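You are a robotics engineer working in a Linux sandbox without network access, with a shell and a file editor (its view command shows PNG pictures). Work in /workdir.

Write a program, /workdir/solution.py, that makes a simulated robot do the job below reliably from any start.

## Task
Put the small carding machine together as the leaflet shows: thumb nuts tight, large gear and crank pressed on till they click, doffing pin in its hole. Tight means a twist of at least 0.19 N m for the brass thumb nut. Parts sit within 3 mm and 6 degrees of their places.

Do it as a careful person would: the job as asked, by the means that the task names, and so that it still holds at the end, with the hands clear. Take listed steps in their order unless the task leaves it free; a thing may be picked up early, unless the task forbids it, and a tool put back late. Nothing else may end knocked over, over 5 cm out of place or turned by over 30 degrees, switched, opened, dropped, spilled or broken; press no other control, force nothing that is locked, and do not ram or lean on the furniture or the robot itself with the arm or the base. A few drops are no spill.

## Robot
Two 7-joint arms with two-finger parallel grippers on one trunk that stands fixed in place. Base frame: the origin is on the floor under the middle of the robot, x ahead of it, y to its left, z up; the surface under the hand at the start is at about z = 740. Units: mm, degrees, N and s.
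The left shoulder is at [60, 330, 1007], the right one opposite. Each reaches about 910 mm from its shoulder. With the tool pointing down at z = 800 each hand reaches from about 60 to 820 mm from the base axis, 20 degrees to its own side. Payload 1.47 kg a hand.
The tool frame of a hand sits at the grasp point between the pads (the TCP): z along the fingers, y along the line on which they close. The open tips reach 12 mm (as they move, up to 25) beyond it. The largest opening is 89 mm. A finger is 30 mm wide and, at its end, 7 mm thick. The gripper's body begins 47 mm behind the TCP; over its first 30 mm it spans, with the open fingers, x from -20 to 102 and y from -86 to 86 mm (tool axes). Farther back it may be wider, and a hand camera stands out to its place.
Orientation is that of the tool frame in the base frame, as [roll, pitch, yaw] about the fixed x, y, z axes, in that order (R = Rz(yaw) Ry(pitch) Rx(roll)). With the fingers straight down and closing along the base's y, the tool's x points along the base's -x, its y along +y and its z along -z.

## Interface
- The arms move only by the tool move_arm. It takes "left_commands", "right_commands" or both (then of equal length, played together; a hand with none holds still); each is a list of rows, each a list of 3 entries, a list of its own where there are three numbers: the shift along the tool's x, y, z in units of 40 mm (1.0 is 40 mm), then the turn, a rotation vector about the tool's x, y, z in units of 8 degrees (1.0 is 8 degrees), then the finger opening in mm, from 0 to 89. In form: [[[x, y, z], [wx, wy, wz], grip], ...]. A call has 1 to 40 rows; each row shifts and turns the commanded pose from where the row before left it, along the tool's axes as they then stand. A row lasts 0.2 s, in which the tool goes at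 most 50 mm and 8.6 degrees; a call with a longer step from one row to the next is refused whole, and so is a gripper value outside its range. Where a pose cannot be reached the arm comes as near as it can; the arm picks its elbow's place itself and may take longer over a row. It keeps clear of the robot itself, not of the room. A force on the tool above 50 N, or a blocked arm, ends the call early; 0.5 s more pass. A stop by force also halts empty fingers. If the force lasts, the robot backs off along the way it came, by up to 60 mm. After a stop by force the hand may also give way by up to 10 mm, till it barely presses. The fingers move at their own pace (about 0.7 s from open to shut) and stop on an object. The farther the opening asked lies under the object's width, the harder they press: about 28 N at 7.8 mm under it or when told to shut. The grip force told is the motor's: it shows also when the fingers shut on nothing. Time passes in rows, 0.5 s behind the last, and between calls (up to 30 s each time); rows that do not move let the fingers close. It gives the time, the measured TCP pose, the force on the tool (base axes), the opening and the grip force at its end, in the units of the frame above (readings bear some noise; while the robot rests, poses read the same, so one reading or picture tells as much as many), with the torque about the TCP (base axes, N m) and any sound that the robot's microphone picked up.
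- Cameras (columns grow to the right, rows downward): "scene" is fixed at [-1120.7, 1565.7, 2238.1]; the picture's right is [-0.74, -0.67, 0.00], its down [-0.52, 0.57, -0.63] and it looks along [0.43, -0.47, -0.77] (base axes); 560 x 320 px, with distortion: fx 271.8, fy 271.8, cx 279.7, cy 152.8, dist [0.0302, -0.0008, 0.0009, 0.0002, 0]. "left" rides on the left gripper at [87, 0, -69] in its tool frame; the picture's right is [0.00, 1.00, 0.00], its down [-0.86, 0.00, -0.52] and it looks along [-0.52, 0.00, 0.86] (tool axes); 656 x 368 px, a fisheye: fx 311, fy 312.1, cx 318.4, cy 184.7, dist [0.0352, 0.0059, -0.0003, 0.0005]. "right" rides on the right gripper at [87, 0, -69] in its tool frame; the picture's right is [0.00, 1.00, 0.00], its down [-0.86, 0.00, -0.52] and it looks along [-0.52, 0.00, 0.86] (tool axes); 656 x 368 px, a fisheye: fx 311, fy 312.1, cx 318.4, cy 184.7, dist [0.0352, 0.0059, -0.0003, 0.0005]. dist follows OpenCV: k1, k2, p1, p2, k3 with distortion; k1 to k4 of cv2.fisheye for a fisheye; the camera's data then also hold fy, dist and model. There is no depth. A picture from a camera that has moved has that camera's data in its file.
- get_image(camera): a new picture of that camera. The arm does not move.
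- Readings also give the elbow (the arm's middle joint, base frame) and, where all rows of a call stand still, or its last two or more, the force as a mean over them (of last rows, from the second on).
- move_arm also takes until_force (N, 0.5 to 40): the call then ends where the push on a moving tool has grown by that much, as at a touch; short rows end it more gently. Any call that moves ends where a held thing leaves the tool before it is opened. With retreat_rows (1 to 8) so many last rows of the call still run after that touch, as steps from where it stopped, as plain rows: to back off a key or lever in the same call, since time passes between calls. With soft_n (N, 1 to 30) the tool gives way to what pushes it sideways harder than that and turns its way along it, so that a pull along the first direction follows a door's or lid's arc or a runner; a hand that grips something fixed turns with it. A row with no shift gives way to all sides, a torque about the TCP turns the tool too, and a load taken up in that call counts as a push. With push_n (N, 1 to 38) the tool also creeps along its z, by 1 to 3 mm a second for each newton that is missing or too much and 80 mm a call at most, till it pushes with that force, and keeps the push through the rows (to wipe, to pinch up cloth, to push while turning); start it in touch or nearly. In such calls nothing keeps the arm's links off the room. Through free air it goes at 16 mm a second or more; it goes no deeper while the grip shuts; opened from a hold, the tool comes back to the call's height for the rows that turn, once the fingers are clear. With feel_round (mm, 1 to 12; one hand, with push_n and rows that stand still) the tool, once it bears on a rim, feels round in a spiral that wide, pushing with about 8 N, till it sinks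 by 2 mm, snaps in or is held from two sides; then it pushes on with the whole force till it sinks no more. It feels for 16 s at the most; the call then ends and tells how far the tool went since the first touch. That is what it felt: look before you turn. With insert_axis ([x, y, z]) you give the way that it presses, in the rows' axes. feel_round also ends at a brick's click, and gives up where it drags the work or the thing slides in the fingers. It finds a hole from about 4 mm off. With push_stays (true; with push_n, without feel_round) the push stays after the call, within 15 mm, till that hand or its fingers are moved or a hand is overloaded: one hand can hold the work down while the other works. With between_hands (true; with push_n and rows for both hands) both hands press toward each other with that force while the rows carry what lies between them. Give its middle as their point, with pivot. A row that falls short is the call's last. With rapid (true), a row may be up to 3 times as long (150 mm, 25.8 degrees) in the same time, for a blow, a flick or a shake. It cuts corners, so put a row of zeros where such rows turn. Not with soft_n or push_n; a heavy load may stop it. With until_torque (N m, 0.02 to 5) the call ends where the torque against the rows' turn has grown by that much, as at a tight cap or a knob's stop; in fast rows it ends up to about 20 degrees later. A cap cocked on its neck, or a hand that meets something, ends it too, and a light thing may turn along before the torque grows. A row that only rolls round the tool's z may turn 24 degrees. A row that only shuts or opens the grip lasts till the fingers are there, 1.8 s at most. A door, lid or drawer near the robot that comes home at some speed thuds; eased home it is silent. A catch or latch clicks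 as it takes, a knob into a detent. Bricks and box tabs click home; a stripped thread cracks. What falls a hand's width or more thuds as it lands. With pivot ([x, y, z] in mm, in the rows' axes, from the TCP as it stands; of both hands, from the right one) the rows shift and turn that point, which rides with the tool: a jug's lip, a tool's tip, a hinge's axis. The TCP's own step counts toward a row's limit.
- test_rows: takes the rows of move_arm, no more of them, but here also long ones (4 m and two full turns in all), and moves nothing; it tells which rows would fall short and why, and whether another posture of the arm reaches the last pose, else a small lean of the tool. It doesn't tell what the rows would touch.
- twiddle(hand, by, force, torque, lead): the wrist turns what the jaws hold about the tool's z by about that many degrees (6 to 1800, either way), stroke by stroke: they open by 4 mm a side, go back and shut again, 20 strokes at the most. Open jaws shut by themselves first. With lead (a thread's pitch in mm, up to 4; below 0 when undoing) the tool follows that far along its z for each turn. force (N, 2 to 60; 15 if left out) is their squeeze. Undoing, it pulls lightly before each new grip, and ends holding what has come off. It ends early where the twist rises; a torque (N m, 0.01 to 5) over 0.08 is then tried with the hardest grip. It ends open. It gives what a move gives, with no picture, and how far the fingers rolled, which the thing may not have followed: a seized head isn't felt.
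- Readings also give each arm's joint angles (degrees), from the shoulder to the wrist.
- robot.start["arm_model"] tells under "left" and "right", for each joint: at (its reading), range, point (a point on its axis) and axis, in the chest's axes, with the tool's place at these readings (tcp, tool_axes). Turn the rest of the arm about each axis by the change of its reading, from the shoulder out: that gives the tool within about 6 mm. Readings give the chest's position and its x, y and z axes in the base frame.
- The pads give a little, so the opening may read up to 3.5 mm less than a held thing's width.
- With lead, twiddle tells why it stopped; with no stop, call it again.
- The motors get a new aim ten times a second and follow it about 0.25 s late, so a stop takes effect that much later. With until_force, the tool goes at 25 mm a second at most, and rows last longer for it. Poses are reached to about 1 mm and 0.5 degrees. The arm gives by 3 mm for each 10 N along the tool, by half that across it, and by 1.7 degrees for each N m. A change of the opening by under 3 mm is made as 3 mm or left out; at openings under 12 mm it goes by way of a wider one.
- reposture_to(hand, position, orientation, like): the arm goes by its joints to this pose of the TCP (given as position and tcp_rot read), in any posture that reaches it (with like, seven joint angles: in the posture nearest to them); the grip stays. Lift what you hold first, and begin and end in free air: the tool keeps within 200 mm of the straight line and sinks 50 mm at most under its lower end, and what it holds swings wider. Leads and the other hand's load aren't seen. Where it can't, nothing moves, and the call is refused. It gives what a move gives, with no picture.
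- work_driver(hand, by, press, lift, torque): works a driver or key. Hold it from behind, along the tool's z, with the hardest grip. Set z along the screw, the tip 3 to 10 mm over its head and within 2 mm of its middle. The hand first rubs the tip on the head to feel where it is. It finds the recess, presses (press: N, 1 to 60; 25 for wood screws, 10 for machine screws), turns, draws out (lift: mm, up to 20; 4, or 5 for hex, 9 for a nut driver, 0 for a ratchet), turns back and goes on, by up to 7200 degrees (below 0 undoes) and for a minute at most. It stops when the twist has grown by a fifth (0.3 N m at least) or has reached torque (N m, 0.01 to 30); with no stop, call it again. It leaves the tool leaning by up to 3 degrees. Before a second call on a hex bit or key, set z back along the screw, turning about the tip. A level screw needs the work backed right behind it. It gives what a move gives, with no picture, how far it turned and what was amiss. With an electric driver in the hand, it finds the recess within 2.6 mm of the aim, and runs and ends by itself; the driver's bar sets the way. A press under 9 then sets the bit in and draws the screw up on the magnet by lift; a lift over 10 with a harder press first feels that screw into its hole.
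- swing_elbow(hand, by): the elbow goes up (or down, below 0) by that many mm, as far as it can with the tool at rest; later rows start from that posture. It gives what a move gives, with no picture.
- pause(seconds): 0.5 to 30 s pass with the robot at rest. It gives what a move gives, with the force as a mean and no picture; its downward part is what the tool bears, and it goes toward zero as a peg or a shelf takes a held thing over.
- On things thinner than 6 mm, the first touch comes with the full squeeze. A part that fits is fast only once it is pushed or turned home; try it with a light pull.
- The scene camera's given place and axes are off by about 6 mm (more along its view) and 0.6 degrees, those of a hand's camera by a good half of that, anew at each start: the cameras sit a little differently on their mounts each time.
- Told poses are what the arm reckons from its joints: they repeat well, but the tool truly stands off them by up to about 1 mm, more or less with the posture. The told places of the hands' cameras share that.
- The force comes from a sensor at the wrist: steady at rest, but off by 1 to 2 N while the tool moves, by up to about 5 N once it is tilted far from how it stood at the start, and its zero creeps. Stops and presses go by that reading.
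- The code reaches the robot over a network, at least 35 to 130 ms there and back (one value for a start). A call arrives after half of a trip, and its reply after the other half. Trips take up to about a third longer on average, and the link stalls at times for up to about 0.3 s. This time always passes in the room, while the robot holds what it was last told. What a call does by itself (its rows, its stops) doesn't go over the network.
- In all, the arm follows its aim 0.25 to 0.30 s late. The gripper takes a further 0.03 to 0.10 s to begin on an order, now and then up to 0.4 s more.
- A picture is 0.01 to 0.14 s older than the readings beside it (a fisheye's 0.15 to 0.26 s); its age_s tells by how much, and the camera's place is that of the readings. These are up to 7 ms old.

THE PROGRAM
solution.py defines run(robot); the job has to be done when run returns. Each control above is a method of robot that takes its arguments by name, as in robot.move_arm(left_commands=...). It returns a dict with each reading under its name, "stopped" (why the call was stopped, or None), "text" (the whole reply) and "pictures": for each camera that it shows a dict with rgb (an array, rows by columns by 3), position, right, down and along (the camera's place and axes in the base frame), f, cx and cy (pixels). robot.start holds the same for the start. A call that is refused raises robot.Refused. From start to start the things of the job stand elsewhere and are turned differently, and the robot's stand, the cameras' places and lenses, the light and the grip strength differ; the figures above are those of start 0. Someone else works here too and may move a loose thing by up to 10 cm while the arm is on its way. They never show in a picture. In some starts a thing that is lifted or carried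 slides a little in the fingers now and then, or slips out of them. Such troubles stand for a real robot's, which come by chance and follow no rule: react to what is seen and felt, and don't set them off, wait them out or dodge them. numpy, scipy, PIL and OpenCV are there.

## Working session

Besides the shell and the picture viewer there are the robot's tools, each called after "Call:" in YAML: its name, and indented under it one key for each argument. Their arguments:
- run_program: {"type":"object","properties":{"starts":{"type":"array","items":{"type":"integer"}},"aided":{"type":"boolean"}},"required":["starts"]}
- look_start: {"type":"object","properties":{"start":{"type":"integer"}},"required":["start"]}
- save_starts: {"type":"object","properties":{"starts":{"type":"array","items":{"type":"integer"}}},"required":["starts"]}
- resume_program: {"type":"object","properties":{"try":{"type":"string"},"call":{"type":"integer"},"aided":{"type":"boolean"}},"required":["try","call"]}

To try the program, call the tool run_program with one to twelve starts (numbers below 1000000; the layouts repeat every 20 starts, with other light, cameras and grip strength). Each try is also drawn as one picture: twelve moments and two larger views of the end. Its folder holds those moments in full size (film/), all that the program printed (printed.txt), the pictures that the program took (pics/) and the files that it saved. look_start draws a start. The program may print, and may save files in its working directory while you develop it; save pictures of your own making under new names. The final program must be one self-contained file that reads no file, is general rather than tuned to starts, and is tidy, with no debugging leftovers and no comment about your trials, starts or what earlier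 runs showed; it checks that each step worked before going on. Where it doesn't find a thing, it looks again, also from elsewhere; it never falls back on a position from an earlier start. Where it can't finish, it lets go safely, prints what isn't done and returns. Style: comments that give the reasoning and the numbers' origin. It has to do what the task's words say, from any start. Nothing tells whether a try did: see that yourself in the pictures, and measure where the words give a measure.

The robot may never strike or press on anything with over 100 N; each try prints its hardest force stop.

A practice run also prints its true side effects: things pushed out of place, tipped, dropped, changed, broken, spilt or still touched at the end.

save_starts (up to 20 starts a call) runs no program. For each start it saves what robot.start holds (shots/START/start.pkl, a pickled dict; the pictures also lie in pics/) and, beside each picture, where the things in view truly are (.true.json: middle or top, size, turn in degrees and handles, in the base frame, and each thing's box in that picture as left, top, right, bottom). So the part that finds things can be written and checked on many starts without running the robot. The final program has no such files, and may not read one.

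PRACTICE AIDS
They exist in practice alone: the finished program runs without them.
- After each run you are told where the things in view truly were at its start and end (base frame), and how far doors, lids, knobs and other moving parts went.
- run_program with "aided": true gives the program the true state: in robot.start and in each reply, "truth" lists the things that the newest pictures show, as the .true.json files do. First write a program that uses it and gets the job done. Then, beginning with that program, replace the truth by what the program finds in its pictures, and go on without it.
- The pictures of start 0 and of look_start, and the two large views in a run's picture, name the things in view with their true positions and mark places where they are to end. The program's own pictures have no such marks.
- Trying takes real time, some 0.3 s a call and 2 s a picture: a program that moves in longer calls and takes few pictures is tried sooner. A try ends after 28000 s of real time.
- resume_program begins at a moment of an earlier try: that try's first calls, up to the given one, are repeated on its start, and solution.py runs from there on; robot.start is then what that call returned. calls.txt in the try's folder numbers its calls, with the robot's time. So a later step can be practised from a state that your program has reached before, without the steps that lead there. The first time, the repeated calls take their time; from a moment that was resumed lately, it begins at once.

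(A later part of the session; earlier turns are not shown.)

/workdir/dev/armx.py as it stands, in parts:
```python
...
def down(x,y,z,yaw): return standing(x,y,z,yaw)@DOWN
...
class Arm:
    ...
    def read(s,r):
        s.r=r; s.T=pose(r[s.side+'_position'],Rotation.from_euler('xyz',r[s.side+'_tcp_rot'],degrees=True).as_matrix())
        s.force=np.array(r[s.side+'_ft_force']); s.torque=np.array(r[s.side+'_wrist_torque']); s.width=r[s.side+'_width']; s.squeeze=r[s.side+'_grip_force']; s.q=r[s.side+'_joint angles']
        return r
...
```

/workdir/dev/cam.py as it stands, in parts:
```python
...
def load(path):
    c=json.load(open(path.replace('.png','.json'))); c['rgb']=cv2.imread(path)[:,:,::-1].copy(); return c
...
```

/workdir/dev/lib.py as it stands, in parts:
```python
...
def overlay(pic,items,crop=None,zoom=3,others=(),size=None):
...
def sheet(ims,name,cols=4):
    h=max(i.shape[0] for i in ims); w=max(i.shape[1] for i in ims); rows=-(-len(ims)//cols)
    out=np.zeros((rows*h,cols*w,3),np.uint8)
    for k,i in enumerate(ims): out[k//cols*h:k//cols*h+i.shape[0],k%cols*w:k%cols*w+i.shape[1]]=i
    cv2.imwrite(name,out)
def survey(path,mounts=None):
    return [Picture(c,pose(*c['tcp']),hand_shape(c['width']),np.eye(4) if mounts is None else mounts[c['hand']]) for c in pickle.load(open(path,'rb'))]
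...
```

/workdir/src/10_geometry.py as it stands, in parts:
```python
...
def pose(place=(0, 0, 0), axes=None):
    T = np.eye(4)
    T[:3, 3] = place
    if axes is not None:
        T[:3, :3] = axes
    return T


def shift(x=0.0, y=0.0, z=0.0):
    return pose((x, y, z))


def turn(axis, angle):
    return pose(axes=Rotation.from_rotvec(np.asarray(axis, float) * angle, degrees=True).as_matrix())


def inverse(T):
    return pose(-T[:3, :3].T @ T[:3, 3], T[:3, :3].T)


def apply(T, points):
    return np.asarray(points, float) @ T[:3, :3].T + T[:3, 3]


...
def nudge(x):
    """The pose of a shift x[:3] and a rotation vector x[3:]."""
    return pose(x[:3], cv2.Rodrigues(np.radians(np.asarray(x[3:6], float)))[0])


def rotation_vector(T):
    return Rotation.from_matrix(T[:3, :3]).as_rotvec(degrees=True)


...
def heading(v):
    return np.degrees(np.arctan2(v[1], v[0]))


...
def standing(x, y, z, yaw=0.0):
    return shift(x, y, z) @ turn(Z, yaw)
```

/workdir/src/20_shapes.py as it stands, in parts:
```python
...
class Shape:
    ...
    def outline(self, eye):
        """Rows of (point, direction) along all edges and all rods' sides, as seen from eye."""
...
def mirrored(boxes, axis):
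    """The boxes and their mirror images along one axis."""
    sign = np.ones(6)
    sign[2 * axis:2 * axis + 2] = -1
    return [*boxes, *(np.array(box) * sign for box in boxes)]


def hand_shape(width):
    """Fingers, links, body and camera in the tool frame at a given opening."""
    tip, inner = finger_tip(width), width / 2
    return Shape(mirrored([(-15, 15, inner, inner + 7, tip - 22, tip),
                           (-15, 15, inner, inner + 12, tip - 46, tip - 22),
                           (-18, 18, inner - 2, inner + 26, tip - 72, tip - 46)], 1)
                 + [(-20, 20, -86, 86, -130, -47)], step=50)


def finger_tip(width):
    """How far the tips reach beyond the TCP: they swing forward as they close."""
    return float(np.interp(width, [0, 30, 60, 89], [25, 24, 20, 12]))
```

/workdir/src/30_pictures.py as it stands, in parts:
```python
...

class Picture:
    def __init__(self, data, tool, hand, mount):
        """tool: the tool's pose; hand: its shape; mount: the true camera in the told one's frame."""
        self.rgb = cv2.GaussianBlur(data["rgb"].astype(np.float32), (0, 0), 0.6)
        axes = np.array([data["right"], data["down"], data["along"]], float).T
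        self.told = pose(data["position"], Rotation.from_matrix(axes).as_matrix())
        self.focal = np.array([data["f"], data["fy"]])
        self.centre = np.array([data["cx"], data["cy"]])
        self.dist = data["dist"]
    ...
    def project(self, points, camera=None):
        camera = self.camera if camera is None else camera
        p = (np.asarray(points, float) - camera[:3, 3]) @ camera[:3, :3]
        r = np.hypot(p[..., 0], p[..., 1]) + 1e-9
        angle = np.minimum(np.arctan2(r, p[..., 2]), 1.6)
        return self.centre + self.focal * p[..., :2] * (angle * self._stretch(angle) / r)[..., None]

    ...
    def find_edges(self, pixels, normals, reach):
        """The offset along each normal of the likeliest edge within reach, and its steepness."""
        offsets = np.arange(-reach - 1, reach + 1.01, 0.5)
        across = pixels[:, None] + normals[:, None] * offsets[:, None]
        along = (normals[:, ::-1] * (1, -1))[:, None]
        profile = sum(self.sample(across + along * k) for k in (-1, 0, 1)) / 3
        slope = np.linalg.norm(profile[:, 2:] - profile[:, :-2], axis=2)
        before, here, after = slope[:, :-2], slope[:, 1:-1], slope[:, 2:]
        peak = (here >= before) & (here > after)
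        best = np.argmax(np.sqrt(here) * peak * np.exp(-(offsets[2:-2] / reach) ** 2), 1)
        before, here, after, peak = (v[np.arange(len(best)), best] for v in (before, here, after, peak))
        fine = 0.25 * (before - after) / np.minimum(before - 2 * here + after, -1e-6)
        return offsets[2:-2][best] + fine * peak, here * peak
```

```bash
cd /workdir; sed 's/, / /g; s/stopped in row.*//' $(ls -d runs/* | tail -1)/log.txt | cut -c1-160; python3 - <<'E'
import pickle,cv2,numpy as np,glob
C=pickle.load(open(sorted(glob.glob('runs/*/pics.pkl'))[-1],'rb'))
S=[c for c in C if c['tag'] in('s0','s')]
g=lambda c: cv2.cvtColor(c['rgb'],cv2.COLOR_RGB2GRAY).astype(np.float32)
for c in S:
    W=np.eye(2,3,dtype=np.float32); a,b=g(S[0])[20:200,20:200],g(c)[20:200,20:200]
    print(np.round(cv2.findTransformECC(a,b,W,cv2.MOTION_TRANSLATION)[1][:,2],2),c['position'],end='; ')
D=pickle.load(open('runs/006_start14/pics.pkl','rb'))
ims=[c['rgb'][:,:,::-1] for c in C if c['tag'] in('framelift','frameset')]+[c['rgb'][:,:,::-1] for c in D if c['tag'] in('drumgrip','drumlater')]
cv2.imwrite('tmp/a.png',np.vstack([np.hstack(ims[:2]),np.hstack(ims[2:])]))
E
```

```text
pre [444.9 -41.4 817.0] rot [-0.21 0.47 161.6] F [-1.0 -0.1 1.1] M [0.04 -0.06 0.02] w 39.8 0.1  stops so far: 1 the hardest at 50 N
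grip [445.0 -41.5 817.1] rot [-0.21 0.47 161.5] F [-0.3 -0.4 1.1] M [-0.04 -0.05 0.0] w 0.0 22.9  stops so far: 1 the hardest at 50 N
lifted [445.4 -41.1 851.8] rot [-0.21 0.47 161.5] F [0.0 0.0 0.2] M [0.0 0.0 0.0] w 0.0 22.7  stops so far: 1 the hardest at 50 N
moved [401.8 62.5 848.4] rot [-1.41 1.88 179.98] F [1.1 -8.3 15.7] M [-0.17 0.16 0.08] w 0.0 22.6  stops so far: 1 the hardest at 50 N
set [402.4 62.6 848.2] rot [-0.16 1.88 179.99] F [-2.1 -0.1 1.3] M [0.06 0.12 0.01] w 0.0 22.4  stops so far: 2 the hardest at 53 N
open [402.4 62.6 848.2] rot [-0.16 1.88 179.99] F [-0.4 0.4 -0.1] M [-0.05 -0.05 0.0] w 40.2 0.0  stops so far: 2 the hardest at 53 N
exact [480.0 -119.8 801.0] rot [-0.0 0.16 -179.9] F [0.1 -0.1 0.3] M [0.02 0.02 0.0] w 88.9 0.1  stops so far: 2 the hardest at 53 N
step 0.4 [480.9 -120.2 800.7] rot [-0.0 -0.16 180.0] F [0.0 0.0 0.0] M [0.0 0.0 0.0] w 88.9 0.1  stops so far: 2 the hardest at 53 N
step 0.4 [480.8 -120.1 800.7] rot [-0.0 0.16 -179.9] F [0.1 0.2 0.0] M [-0.01 0.02 -0.01] w 88.9 0.1  stops so far: 2 the hardest at 53 N
step 0.4 [480.8 -120.1 800.7] rot [-0.0 0.16 -179.9] F [-0.1 0.3 0.2] M [-0.03 -0.02 0.0] w 88.9 0.1  stops so far: 2 the hardest at 53 N
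step 0.4 [482.2 -119.8 800.7] rot [-0.0 0.16 -179.9] F [0.0 0.1 0.5] M [-0.01 0.0 0.0] w 88.9 0.1  stops so far: 2 the hardest at 53 N
step 0.4 [482.2 -119.8 800.8] rot [-0.0 0.16 -179.9] F [0.1 0.1 0.4] M [-0.01 0.04 0.0] w 88.9 0.0  stops so far: 2 the hardest at 53 N
step -0.4 [482.2 -119.8 800.8] rot [-0.0 0.16 -179.9] F [0.3 0.2 0.5] M [-0.02 0.05 0.0] w 88.9 0.0  stops so far: 2 the hardest at 53 N
step -0.4 [481.5 -119.7 800.9] rot [-0.0 0.16 -179.9] F [0.2 0.5 -0.2] M [-0.06 0.04 0.01] w 88.9 0.1  stops so far: 2 the hardest at 53 N
step -0.4 [481.0 -120.0 800.8] rot [-0.0 -0.16 180.0] F [0.3 0.2 0.1] M [-0.02 0.05 0.0] w 88.9 0.1  stops so far: 2 the hardest at 53 N
step -0.4 [480.9 -120.0 800.8] rot [-0.0 0.16 -179.9] F [0.2 0.2 0.3] M [-0.02 0.04 0.0] w 88.9 0.1  stops so far: 2 the hardest at 53 N
step -0.4 [479.8 -119.6 801.0] rot [-0.0 0.16 -179.9] F [0.2 0.1 -0.1] M [0.0 0.03 0.01] w 88.9 0.1  stops so far: 2 the hardest at 53 N
y [479.9 -119.7 801.0] rot [-0.0 0.16 -179.9] F [0.1 0.2 -0.1] M [-0.02 0.02 0.01] w 88.9 0.1  stops so far: 2 the hardest at 53 N
w0 touch [486.1 -117.4 781.5] rot [-1.1 -0.45 178.4] F [-1.2 1.0 1.1] M [0.19 0.19 -0.66] w 29.6 22.9 

w18 touch [481.3 -119.9 777.5] rot [-0.63 -1.88 179.79] F [0.2 -3.4 1.1] M [-0.1 -0.03 -0.05] w 18.3 2.4 
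w26 touch [480.2 -118.8 777.3] rot [1.1 0.16 -179.9] F [-1.5 0.3 1.8] M [-0.02 -0.05 -0.03] w 25.7 0.1 
w40 touch [480.3 -120.3 777.1] rot [0.0 -0.31 -180.0] F [-0.3 -0.1 1.1] M [-0.01 0.02 0.01] w 39.8 0.1 
w60 touch [480.7 -120.4 777.3] rot [-0.47 0.0 180.0] F [-1.1 -0.4 1.4] M [0.06 -0.06 0.0] w 59.7 0.1 
w75 touch [480.8 -120.8 777.2] rot [0.63 0.31 -179.9] F [-3.6 -1.1 3.0] M [0.01 -0.16 0.03] w 75.7 0.0 
w89 touch [481.9 -120.2 777.5] rot [-1.73 -0.78 179.79] F [-3.0 -0.9 4.9] M [-0.01 -0.04 -0.03] w 88.5 0.0 
[-0. -0.] [ 568.5 -119.8  871.8]; [-0.46  0.89] [ 569.1 -120.3  871.7]; [-0.32  0.93] [ 569.  -120.2  871.8]; [-0.34  0.82] [ 569.  -120.2  871.8]; [0.92 1.06] [ 570.2 -119.8  871.5]; [1.05 1.48] [ 570.2 -119.8  871.6]; [0.99 1.66] [ 570.2 -119.8  871.6]; [0.92 1.  ] [ 569.4 -119.3  871.7]; [-0.23  0.48] [ 568.9 -120.3  872.1]; [-0.2   0.44] [ 568.9 -120.2  872. ]; [ 0.06 -0.04] [ 568.  -119.5  871.9]; 
```

View /workdir/tmp/a.png

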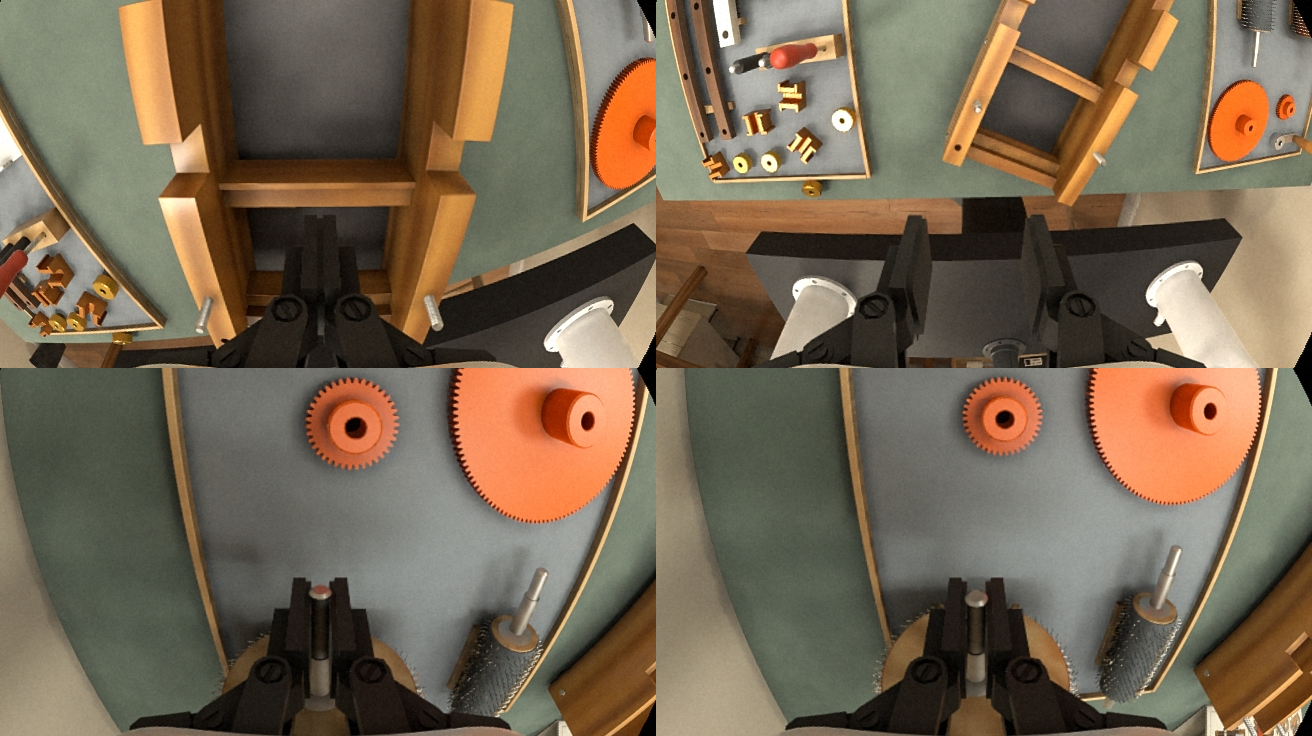

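```bash
cd /workdir
python3 - <<'E'
s=open('src/20_shapes.py').read()
a=s.index('def hand_shape')
s=s[:a]+'''def finger_tip(width):
    """How far the tips reach beyond the TCP: they swing forward as they close."""
    return float(np.interp(width, [0, 10, 30, 60, 89], [24.3, 24.5, 23.5, 19.5, 12]))


def hand_shape(width, camera=False):
    """Fingers, links and body in the tool frame at a given opening; with camera, its bracket too."""
    tip, inner = finger_tip(width), width / 2
    fingers = [(-15, 15, inner, inner + 7, tip - 22, tip), (-15, 15, inner, inner + 12, tip - 44, tip - 22),
               (-17, 17, inner - 1, inner + 24, -47, tip - 44), (-17, 17, 0, min(inner + 58, 86), -47, tip - 58)]
    body = [(-20, 102 if camera else 20, -86, 86, -77, -47)]
    if camera:
        body += [(-45, 110, -65, 65, -150, -77)]
    return Shape(mirrored(fingers, 1) + body, step=50)


'''
open('src/20_shapes.py','w').write(s)
E
cat > src/25_parts.py <<'E'
# ----------------------------------------------------------------------------
# The kit, measured from pictures. The frame's x runs from the pan's end to the
# drum's, the gears go on its -y side, and its z starts at the table. Round
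# parts have their axis along z; the others have their origin under their middle.
# ----------------------------------------------------------------------------

WALL_Y, WALL_TOP, ROLLER_X, DRUM_X, SHAFT_Z = 61.0, 84.3, -19.0, 60.0, 75.5
STUDS_X, STUD_TOP, PIN_X, RAIL_TOP = (-99.0, 140.0), 105.3, -143.0, 96.3

FRAME = Shape(
    mirrored([(-159.7, 159.7, 52, 69.8, 0, 62.2), (-159.7, -31.5, 52, 69.8, 62.2, WALL_TOP),
              (-6.4, 47.4, 52, 69.8, 62.2, WALL_TOP), (72.5, 159.7, 52, 69.8, 62.2, WALL_TOP)], 1)
    + [(-159.7, -147, -52, 52, 8.6, 60.3), (-147, -135, -52, 52, 8.6, 50.2), (-60, -47, -52, 52, 25, 50.2),
       (-47, -43, -52, 52, 25, 53.3), (138, 158, -52, 52, 8.6, 35.3), (-159.7, 159.7, -52, 52, 6, 8.6)],
    [(x, y, 2.5, WALL_TOP, STUD_TOP) for x in STUDS_X for y in (-WALL_Y, WALL_Y)],
    [(PIN_X, WALL_Y, 2.8, WALL_TOP)], step=6)
TRAY = Shape([(-170, 170, -130, 130, 0, 6)] + mirrored([(166, 170, -130, 130, 6, 12.5)], 0)
             + mirrored([(-170, 170, 126, 130, 6, 12.5)], 1), step=10)
RACK = Shape([(-12, 12, -51, 51, 0, 24.4)], step=4)
BLOCK = Shape([(-12, 12, -12.4, 12.4, 0, 9.3)] + mirrored(mirrored(
    [(6, 12, 0, 12.4, 9.3, 22), (12, 15.9, 9.5, 12.4, 0, 22)], 1), 0), step=2)
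PAN = Shape([(-49, 49, -50.8, 50.8, 0, 2.8), (-49, -46.2, -50.8, 50.8, 2.8, 42)]
            + mirrored([(-46.2, 30, 49, 50.8, 2.8, 14.2)], 1), step=4)
ROLLER = Shape(rods=[(0, 0, 18, -45, 45), (0, 0, 4.4, -79, 75), (0, 0, 3.8, 75, 93)], step=3)
DRUM = Shape(rods=[(0, 0, 49.5, -45, 45), (0, 0, 4.4, -79, 75), (0, 0, 3.8, 75, 108)], step=4)
RAIL = Shape([(-131, 131, -8.8, 8.8, 0, 12)], holes=[
    (s * x, 0, r, z) for s in (-1, 1) for x, r in ((119.5, 3.5), (39.5, 4.2)) for z in (0, 12)], step=4)
NUT = Shape(rods=[(0, 0, 12.5, 6.6, 18), (0, 0, 7.2, 0, 6.6)], holes=[(0, 0, 3.2, 0), (0, 0, 3.2, 18)], step=2)
SMALL_GEAR = Shape(rods=[(0, 0, 19.4, 0, 8), (0, 0, 10.6, 8, 17.8)], holes=[(0, 0, 4, 0), (0, 0, 4, 17.8)], step=2)
LARGE_GEAR = Shape(rods=[(0, 0, 60.4, 0, 8), (0, 0, 12.7, 8, 27.7)], holes=[(0, 0, 4, 0), (0, 0, 4, 27.7)], step=3)
CRANK = Shape([(0, 60, -7.1, 7.1, 0, 6)], [(0, 0, 11.8, 0, 15.8), (52, 0, 8, 10, 55)],
              [(0, 0, 4, 0), (0, 0, 4, 15.8)], step=2)
POST = Shape(rods=[(0, 0, 6.9, 10.5, 60), (0, 0, 3.4, 0, 70)], step=2)
BRUSH = Shape([(-11, 11, -74, 74, 13, 26), (-7, 7, -45, 45, 0, 13)],
              holes=[(0, y, 4.5, z) for y in (-WALL_Y, WALL_Y) for z in (13, 26)], step=3)
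PIN = Shape(rods=[(0, 0, 2.5, 0, 58), (0, 0, 6.7, 58, 80), (0, 0, 8.3, 80, 118)], step=2.5)


E
cat >> src/30_pictures.py <<'E'
def fit(shape, start, pictures, slack, pivot=None, others=(), reaches=(5, 3, 2, 1.5), expected=None):
    """Move the shape from start till its edges lie on those in the pictures.

    slack tells how far it may be expected to lie from the expected pose (else from start):
    three shifts and three turns in the pivot's frame (else at its middle, in base axes).
    Gives the pose and the spread that is left in these six."""
    expected = start if expected is None else expected
    pivot = pose(apply(expected, shape.middle)) if pivot is None else pivot
    local = inverse(pivot) @ expected
    change = inverse(pivot) @ start @ inverse(local)
    x = np.r_[change[:3, 3], rotation_vector(change)]
    stiffness = np.maximum(slack, 1e-3) ** -2.0
    for reach in reaches:
        H, g = np.diag(stiffness), -stiffness * x
        T, *varied = (pivot @ nudge(x + dx) @ local for dx in np.vstack([np.zeros(6), 1e-3 * np.eye(6)]))
        for picture in pictures:
            _, points, pixels, normals = picture.outline(shape, T, others)
            if len(points):
                offsets, weights = picture.match(pixels, normals, reach)
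                J = np.stack([((picture.project(apply(V, points)) - pixels) * normals).sum(1) for V in varied], 1) / 1e-3
                H += J.T @ (J * weights[:, None])
                g += J.T @ (weights * offsets)
        x += np.linalg.solve(H, g)
    return pivot @ nudge(x) @ local, np.sqrt(np.diag(np.linalg.inv(H)))


def agreement(shape, T, pictures, others=()):
    """The share of the shape's edges in view that the pictures bear out."""
    found = [np.zeros(3)]
    for picture in pictures:
        _, _, pixels, normals = picture.outline(shape, T, others)
        if len(pixels):
            offsets, steepness = picture.find_edges(pixels, normals, 2)
            found.append(np.minimum(steepness / CLEAR_EDGE, 1) * np.exp(-offsets ** 2))
    return np.concatenate(found).mean()


E
python3 - <<'E'
s=open('/workdir/src/30_pictures.py').read()
s=s.replace('''class Picture:''','''CLEAR_EDGE = 12.0  # colour change per pixel from which an edge counts in full; grain makes about 3


class Picture:''')
s=s.replace('''here * peak

''','''here * peak

    def match(self, pixels, normals, reach):
        """Offsets to the edges, and weights that play down faint and far ones."""
        offsets, steepness = self.find_edges(pixels, normals, reach)
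        return offsets, np.minimum(steepness / CLEAR_EDGE, 1) ** 2 / (1 + (3 * offsets / reach) ** 2)

''')
open('/workdir/src/30_pictures.py','w').write(s)
E
cat > tmp/f6.py <<'E'
import sys; sys.path.insert(0,'/workdir/dev')
from lib import *
M=pickle.load(open('tmp/m14.pkl','rb'))
P=survey('runs/006_start14/pics.pkl',M)[-3:]
T=standing(586.2,-409.7,799.4,188.8)@turn(Y,90); rel=inverse(P[0].tool)@T; ims=[]
for p in P:
    T,sd=fit(DRUM,p.tool@rel,[p],[1,.3,1,.1,8,1],p.tool@shift(0,0,12),reaches=(10,8,6,4,3,2,2)); r=inverse(p.tool)@T
    print(r[:3,3].round(1),r[:3,2].round(3),sd.round(2),agreement(DRUM,T,[p])); ims.append(overlay(p,[(DRUM,T)],(200,190,240,178),1.9))
sheet(ims,'tmp/a.png',3)
E
python3 tmp/f6.py
```

```text
[-92.9  -0.5  11.3] [1.    0.006 0.003] [0.55 0.26 0.6  0.1  0.35 0.34] 0.6648193955434702
[-91.9   0.6  26.8] [ 0.987 -0.006 -0.161] [0.61 0.26 0.64 0.1  0.61 0.47] 0.4245557285997233
[-91.9   0.6  26.8] [ 0.987 -0.005 -0.161] [0.61 0.26 0.64 0.1  0.58 0.45] 0.4243797555702718
```

View /workdir/tmp/a.png

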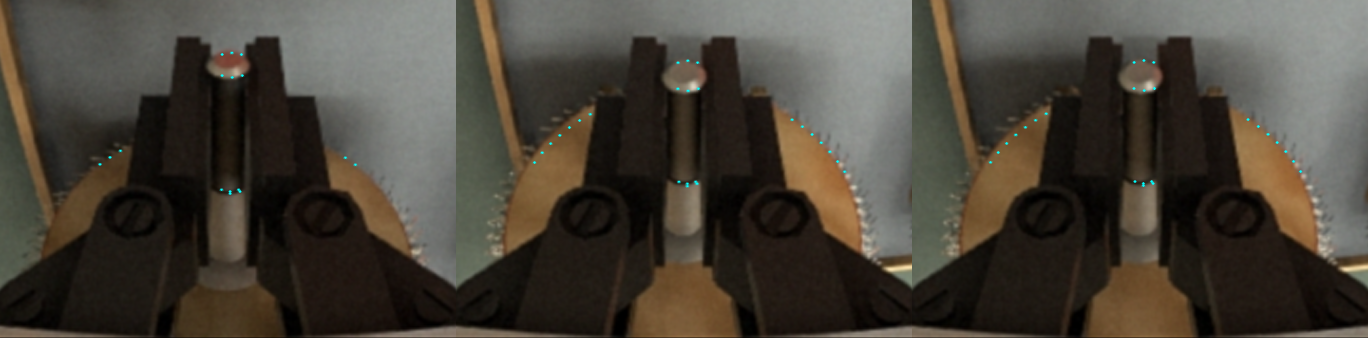

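```bash
cd /workdir && ls -la . src dev runs && wc -l src/*.py dev/*.py
```

```text
.:
total 60
drwxr-xr-x  9 agent agent  4096 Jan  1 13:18 .
drwxr-xr-x 22 root  root   4096 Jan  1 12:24 ..
drwxr-xr-x  2 agent agent  4096 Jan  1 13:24 dev
drwxr-xr-x  2 agent agent  4096 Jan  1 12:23 pics
drwxr-xr-x  8 agent agent  4096 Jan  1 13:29 runs
drwxr-xr-x 22 agent agent  4096 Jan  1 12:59 shots
-rw-r--r--  1 agent agent 17718 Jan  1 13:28 solution.py
drwxr-xr-x  2 agent agent  4096 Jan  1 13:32 src
drwxr-xr-x  3 agent agent  4096 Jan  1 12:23 start0
drwxr-xr-x  2 agent agent  4096 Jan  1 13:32 tmp

dev:
total 40
drwxr-xr-x 2 agent agent 4096 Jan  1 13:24 .
drwxr-xr-x 9 agent agent 4096 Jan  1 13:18 ..
-rw-r--r-- 1 agent agent 3284 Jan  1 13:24 armx.py
-rw-r--r-- 1 agent agent 2296 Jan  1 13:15 ba.py
-rw-r--r-- 1 agent agent 2356 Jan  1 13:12 base.py
-rw-r--r-- 1 agent agent 1456 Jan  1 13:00 cam.py
-rw-r--r-- 1 agent agent 1569 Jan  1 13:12 e1.py
-rw-r--r-- 1 agent agent 1181 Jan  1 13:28 e2.py
-rw-r--r-- 1 agent agent 4407 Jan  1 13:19 lib.py

runs:
total 32
drwxr-xr-x 8 agent agent 4096 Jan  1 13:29 .
drwxr-xr-x 9 agent agent 4096 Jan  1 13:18 ..
drwxr-xr-x 3 agent agent 4096 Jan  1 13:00 002_start1
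drwxr-xr-x 4 agent agent 4096 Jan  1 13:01 003_start0
drwxr-xr-x 4 agent agent 4096 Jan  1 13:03 004_start0
drwxr-xr-x 4 agent agent 4096 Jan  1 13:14 005_start14
drwxr-xr-x 4 agent agent 4096 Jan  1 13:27 006_start14
drwxr-xr-x 4 agent agent 4096 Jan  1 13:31 007_start14

src:
total 32
drwxr-xr-x 2 agent agent 4096 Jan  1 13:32 .
drwxr-xr-x 9 agent agent 4096 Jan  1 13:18 ..
-rw-r--r-- 1 agent agent 2024 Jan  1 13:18 10_geometry.py
-rw-r--r-- 1 agent agent 6893 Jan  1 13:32 20_shapes.py
-rw-r--r-- 1 agent agent 2769 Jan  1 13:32 25_parts.py
-rw-r--r-- 1 agent agent 6839 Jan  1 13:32 30_pictures.py
   86 src/10_geometry.py
  136 src/20_shapes.py
   38 src/25_parts.py
  131 src/30_pictures.py
   57 dev/armx.py
   40 dev/ba.py
   43 dev/base.py
   27 dev/cam.py
   26 dev/e1.py
   20 dev/e2.py
   66 dev/lib.py
  670 total
```

```bash
cd /workdir && cat src/10_geometry.py src/20_shapes.py src/25_parts.py
```

```text
import itertools

import cv2
import numpy as np
from scipy.spatial.transform import Rotation

# ----------------------------------------------------------------------------
# Poses are 4 x 4 matrices in mm; angles are in degrees.
# ----------------------------------------------------------------------------

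X, Y, Z = np.eye(3)
TABLE = 740.0


def pose(place=(0, 0, 0), axes=None):
    T = np.eye(4)
    T[:3, 3] = place
    if axes is not None:
        T[:3, :3] = axes
    return T


def shift(x=0.0, y=0.0, z=0.0):
    return pose((x, y, z))


def turn(axis, angle):
    return pose(axes=Rotation.from_rotvec(np.asarray(axis, float) * angle, degrees=True).as_matrix())


def inverse(T):
    return pose(-T[:3, :3].T @ T[:3, 3], T[:3, :3].T)


def apply(T, points):
    return np.asarray(points, float) @ T[:3, :3].T + T[:3, 3]


def unit(v):
    v = np.asarray(v, float)
    return v / (np.linalg.norm(v, axis=-1, keepdims=True) + 1e-12)


def moved(T, by):
    """T displaced by a vector in the base frame."""
    return pose(T[:3, 3] + by, T[:3, :3])


def nudge(x):
    """The pose of a shift x[:3] and a rotation vector x[3:]."""
    return pose(x[:3], cv2.Rodrigues(np.radians(np.asarray(x[3:6], float)))[0])


def rotation_vector(T):
    return Rotation.from_matrix(T[:3, :3]).as_rotvec(degrees=True)


def gap(A, B):
    """Distance and angle between two poses."""
    return np.linalg.norm(A[:3, 3] - B[:3, 3]), np.linalg.norm(rotation_vector(inverse(A) @ B))


def angle_between(a, b):
    return np.degrees(np.arccos(np.clip(unit(a) @ unit(b), -1, 1)))


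def heading(v):
    return np.degrees(np.arctan2(v[1], v[0]))


def wrap(angle):
    return (angle + 180) % 360 - 180


def swing(a, b):
    """The smallest turn that takes direction a to direction b."""
    axis = np.cross(a, b)
    if np.linalg.norm(axis) < 1e-9:
        axis = np.cross(a, X if abs(unit(a)[0]) < 0.9 else Y)
    return turn(unit(axis), angle_between(a, b))


def standing(x, y, z, yaw=0.0):
    return shift(x, y, z) @ turn(Z, yaw)


# ----------------------------------------------------------------------------
# Shapes: unions of boxes and of rods along z. They give the edges that are
# matched in pictures, tell what hides what, and keep the hands off things.
# ----------------------------------------------------------------------------

class Shape:
    def __init__(self, boxes=(), rods=(), holes=(), lines=(), step=2.5):
        """boxes: (x0, x1, y0, y1, z0, z1); rods: (x, y, radius, z0, z1);
        holes: (x, y, radius, z) of their mouths; lines: further edges, by their ends."""
        self.boxes = np.sort(np.array(boxes, float).reshape(-1, 3, 2), axis=2)
        self.rods = np.array(rods, float).reshape(-1, 5)
        self.holes = np.array(holes, float).reshape(-1, 4)
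        self.step = step
        around = [[(x - r, x + r), (y - r, y + r), (z0, z1)] for x, y, r, z0, z1 in self.rods]
        self.bounds = np.concatenate([self.boxes, np.array(around).reshape(-1, 3, 2)])
        self.low, self.high = self.bounds[..., 0].min(0), self.bounds[..., 1].max(0)
        self.middle = (self.low + self.high) / 2
        self.radius = np.linalg.norm(self.high - self.low) / 2
        self.edges = self._fixed_edges(lines)
        self.skin = self._skin()

    def _along(self, a, b):
        n = max(2, int(np.linalg.norm(np.subtract(b, a)) / self.step + 0.37))
        return np.asarray(a, float) + (np.arange(n)[:, None] + 0.5) / n * np.subtract(b, a)

    def _ring(self, x, y, r, z):
        n = max(12, int(2 * np.pi * r / self.step))
        t = np.arange(n) * 2 * np.pi / n
        out = np.stack([np.cos(t), np.sin(t), 0 * t], 1)
        return out * r + (x, y, z), out

    def _fixed_edges(self, lines):
        found = []

        def add_if_creased(points, u, v):
            # At a crease, one or three of the four quadrants round the edge are solid.
            solid = sum(self.distance(points + 0.2 * (i * u + j * v)) < 0 for i in (-1, 1) for j in (-1, 1))
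            found.append(np.hstack([points, np.cross(u, v) + 0 * points])[solid % 2 == 1])

        for box in self.boxes:
            for k in range(3):
                u, v = (k + 1) % 3, (k + 2) % 3
                for at_u, at_v in itertools.product(box[u], box[v]):
                    ends = np.zeros((2, 3))
                    ends[:, k], ends[:, u], ends[:, v] = box[k], at_u, at_v
                    add_if_creased(self._along(*ends), np.eye(3)[u], np.eye(3)[v])
        for x, y, r, z0, z1 in self.rods:
            for z in (z0, z1):
                add_if_creased(*self._ring(x, y, r, z), Z)
        for hole in self.holes:
            points, out = self._ring(*hole)
            found.append(np.hstack([points, np.cross(Z, out)]))
        for a, b in lines:
            points = self._along(a, b)
            found.append(np.hstack([points, unit(np.subtract(b, a)) + 0 * points]))
        return np.concatenate(found)

    def _skin(self):
        """Points all over the surface, some 4 mm apart."""
        def spread(a, b):
            return np.linspace(a, b, int((b - a) / 4 + 0.37) + 2)
        points = [np.stack(np.meshgrid(*[spread(*side) for side in box]), -1).reshape(-1, 3) for box in self.boxes]
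        for x, y, r, z0, z1 in self.rods:
            for z in spread(z0, z1):
                for radius in (spread(0, r) if z in (z0, z1) else [r]):
                    t = np.linspace(0, 2 * np.pi, int(radius * np.pi / 2) + 7)[1:]
                    points.append(np.stack([x + radius * np.cos(t), y + radius * np.sin(t), z + 0 * t], 1))
        points = np.concatenate(points)
        return points[self.distance(points) > -0.1]

    def distance(self, points):
        """Distance of points from the surface; below zero inside."""
        nearest = np.full(len(points), np.inf)
        beyond = [np.maximum(box[:, 0] - points, points - box[:, 1]) for box in self.boxes]
        for x, y, r, z0, z1 in self.rods:
            beyond.append(np.stack([np.hypot(points[:, 0] - x, points[:, 1] - y) - r,
                                    np.maximum(z0 - points[:, 2], points[:, 2] - z1)], 1))
        for d in beyond:
            nearest = np.minimum(nearest, np.linalg.norm(np.maximum(d, 0), axis=1) + np.minimum(d.max(1), 0))
        return nearest

    def hides(self, points, eye, grow=-0.15):
        """Which points lie behind this shape (grown by so much), as seen from eye."""
        hidden = np.zeros(len(points), bool)
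        d = eye - points
        d[np.abs(d) < 1e-9] = 1e-9
        for box in self.boxes:
            a, b = (box[:, 0] - grow - points) / d, (box[:, 1] + grow - points) / d
            hidden |= np.maximum(np.minimum(a, b).max(1), 0) < np.minimum(np.maximum(a, b).min(1), 1)
        flat = (d[:, :2] ** 2).sum(1)
        for x, y, r, z0, z1 in self.rods:
            p = points[:, :2] - (x, y)
            mid = -(p * d[:, :2]).sum(1) / flat
            half = np.sqrt(np.maximum(mid ** 2 - ((p ** 2).sum(1) - (r + grow) ** 2) / flat, 0))
            a, b = (z0 - grow - points[:, 2]) / d[:, 2], (z1 + grow - points[:, 2]) / d[:, 2]
            hidden |= (np.maximum(np.maximum(np.minimum(a, b), mid - half), 0)
                       < np.minimum(np.minimum(np.maximum(a, b), mid + half), 1))
        return hidden

    def outline(self, eye):
        """Rows of (point, direction) along all edges and all rods' sides, as seen from eye."""
        found = [self.edges]
        for x, y, r, z0, z1 in self.rods:
            far = np.hypot(eye[0] - x, eye[1] - y)
            if far > 1.5 * r:
                toward = np.array([eye[0] - x, eye[1] - y, 0]) / far
                for side in (-1, 1):
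                    out = toward * r / far + side * np.cross(Z, toward) * np.sqrt(1 - (r / far) ** 2)
                    points = self._along((x, y, z0), (x, y, z1)) + r * out
                    found.append(np.hstack([points, Z + 0 * points]))
        return np.concatenate(found)


def mirrored(boxes, axis):
    """The boxes and their mirror images along one axis."""
    sign = np.ones(6)
    sign[2 * axis:2 * axis + 2] = -1
    return [*boxes, *(np.array(box) * sign for box in boxes)]


def finger_tip(width):
    """How far the tips reach beyond the TCP: they swing forward as they close."""
    return float(np.interp(width, [0, 10, 30, 60, 89], [24.3, 24.5, 23.5, 19.5, 12]))


def hand_shape(width, camera=False):
    """Fingers, links and body in the tool frame at a given opening; with camera, its bracket too."""
    tip, inner = finger_tip(width), width / 2
    fingers = [(-15, 15, inner, inner + 7, tip - 22, tip), (-15, 15, inner, inner + 12, tip - 44, tip - 22),
               (-17, 17, inner - 1, inner + 24, -47, tip - 44), (-17, 17, 0, min(inner + 58, 86), -47, tip - 58)]
    body = [(-20, 102 if camera else 20, -86, 86, -77, -47)]
    if camera:
        body += [(-45, 110, -65, 65, -150, -77)]
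    return Shape(mirrored(fingers, 1) + body, step=50)


# ----------------------------------------------------------------------------
# The kit, measured from pictures. The frame's x runs from the pan's end to the
# drum's, the gears go on its -y side, and its z starts at the table. Round
# parts have their axis along z; the others have their origin under their middle.
# ----------------------------------------------------------------------------

WALL_Y, WALL_TOP, ROLLER_X, DRUM_X, SHAFT_Z = 61.0, 84.3, -19.0, 60.0, 75.5
STUDS_X, STUD_TOP, PIN_X, RAIL_TOP = (-99.0, 140.0), 105.3, -143.0, 96.3

FRAME = Shape(
    mirrored([(-159.7, 159.7, 52, 69.8, 0, 62.2), (-159.7, -31.5, 52, 69.8, 62.2, WALL_TOP),
              (-6.4, 47.4, 52, 69.8, 62.2, WALL_TOP), (72.5, 159.7, 52, 69.8, 62.2, WALL_TOP)], 1)
    + [(-159.7, -147, -52, 52, 8.6, 60.3), (-147, -135, -52, 52, 8.6, 50.2), (-60, -47, -52, 52, 25, 50.2),
       (-47, -43, -52, 52, 25, 53.3), (138, 158, -52, 52, 8.6, 35.3), (-159.7, 159.7, -52, 52, 6, 8.6)],
    [(x, y, 2.5, WALL_TOP, STUD_TOP) for x in STUDS_X for y in (-WALL_Y, WALL_Y)],
    [(PIN_X, WALL_Y, 2.8, WALL_TOP)], step=6)
TRAY = Shape([(-170, 170, -130, 130, 0, 6)] + mirrored([(166, 170, -130, 130, 6, 12.5)], 0)
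             + mirrored([(-170, 170, 126, 130, 6, 12.5)], 1), step=10)
RACK = Shape([(-12, 12, -51, 51, 0, 24.4)], step=4)
BLOCK = Shape([(-12, 12, -12.4, 12.4, 0, 9.3)] + mirrored(mirrored(
    [(6, 12, 0, 12.4, 9.3, 22), (12, 15.9, 9.5, 12.4, 0, 22)], 1), 0), step=2)
PAN = Shape([(-49, 49, -50.8, 50.8, 0, 2.8), (-49, -46.2, -50.8, 50.8, 2.8, 42)]
            + mirrored([(-46.2, 30, 49, 50.8, 2.8, 14.2)], 1), step=4)
ROLLER = Shape(rods=[(0, 0, 18, -45, 45), (0, 0, 4.4, -79, 75), (0, 0, 3.8, 75, 93)], step=3)
DRUM = Shape(rods=[(0, 0, 49.5, -45, 45), (0, 0, 4.4, -79, 75), (0, 0, 3.8, 75, 108)], step=4)
RAIL = Shape([(-131, 131, -8.8, 8.8, 0, 12)], holes=[
    (s * x, 0, r, z) for s in (-1, 1) for x, r in ((119.5, 3.5), (39.5, 4.2)) for z in (0, 12)], step=4)
NUT = Shape(rods=[(0, 0, 12.5, 6.6, 18), (0, 0, 7.2, 0, 6.6)], holes=[(0, 0, 3.2, 0), (0, 0, 3.2, 18)], step=2)
SMALL_GEAR = Shape(rods=[(0, 0, 19.4, 0, 8), (0, 0, 10.6, 8, 17.8)], holes=[(0, 0, 4, 0), (0, 0, 4, 17.8)], step=2)
LARGE_GEAR = Shape(rods=[(0, 0, 60.4, 0, 8), (0, 0, 12.7, 8, 27.7)], holes=[(0, 0, 4, 0), (0, 0, 4, 27.7)], step=3)
CRANK = Shape([(0, 60, -7.1, 7.1, 0, 6)], [(0, 0, 11.8, 0, 15.8), (52, 0, 8, 10, 55)],
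              [(0, 0, 4, 0), (0, 0, 4, 15.8)], step=2)
POST = Shape(rods=[(0, 0, 6.9, 10.5, 60), (0, 0, 3.4, 0, 70)], step=2)
BRUSH = Shape([(-11, 11, -74, 74, 13, 26), (-7, 7, -45, 45, 0, 13)],
              holes=[(0, y, 4.5, z) for y in (-WALL_Y, WALL_Y) for z in (13, 26)], step=3)
PIN = Shape(rods=[(0, 0, 2.5, 0, 58), (0, 0, 6.7, 58, 80), (0, 0, 8.3, 80, 118)], step=2.5)
```

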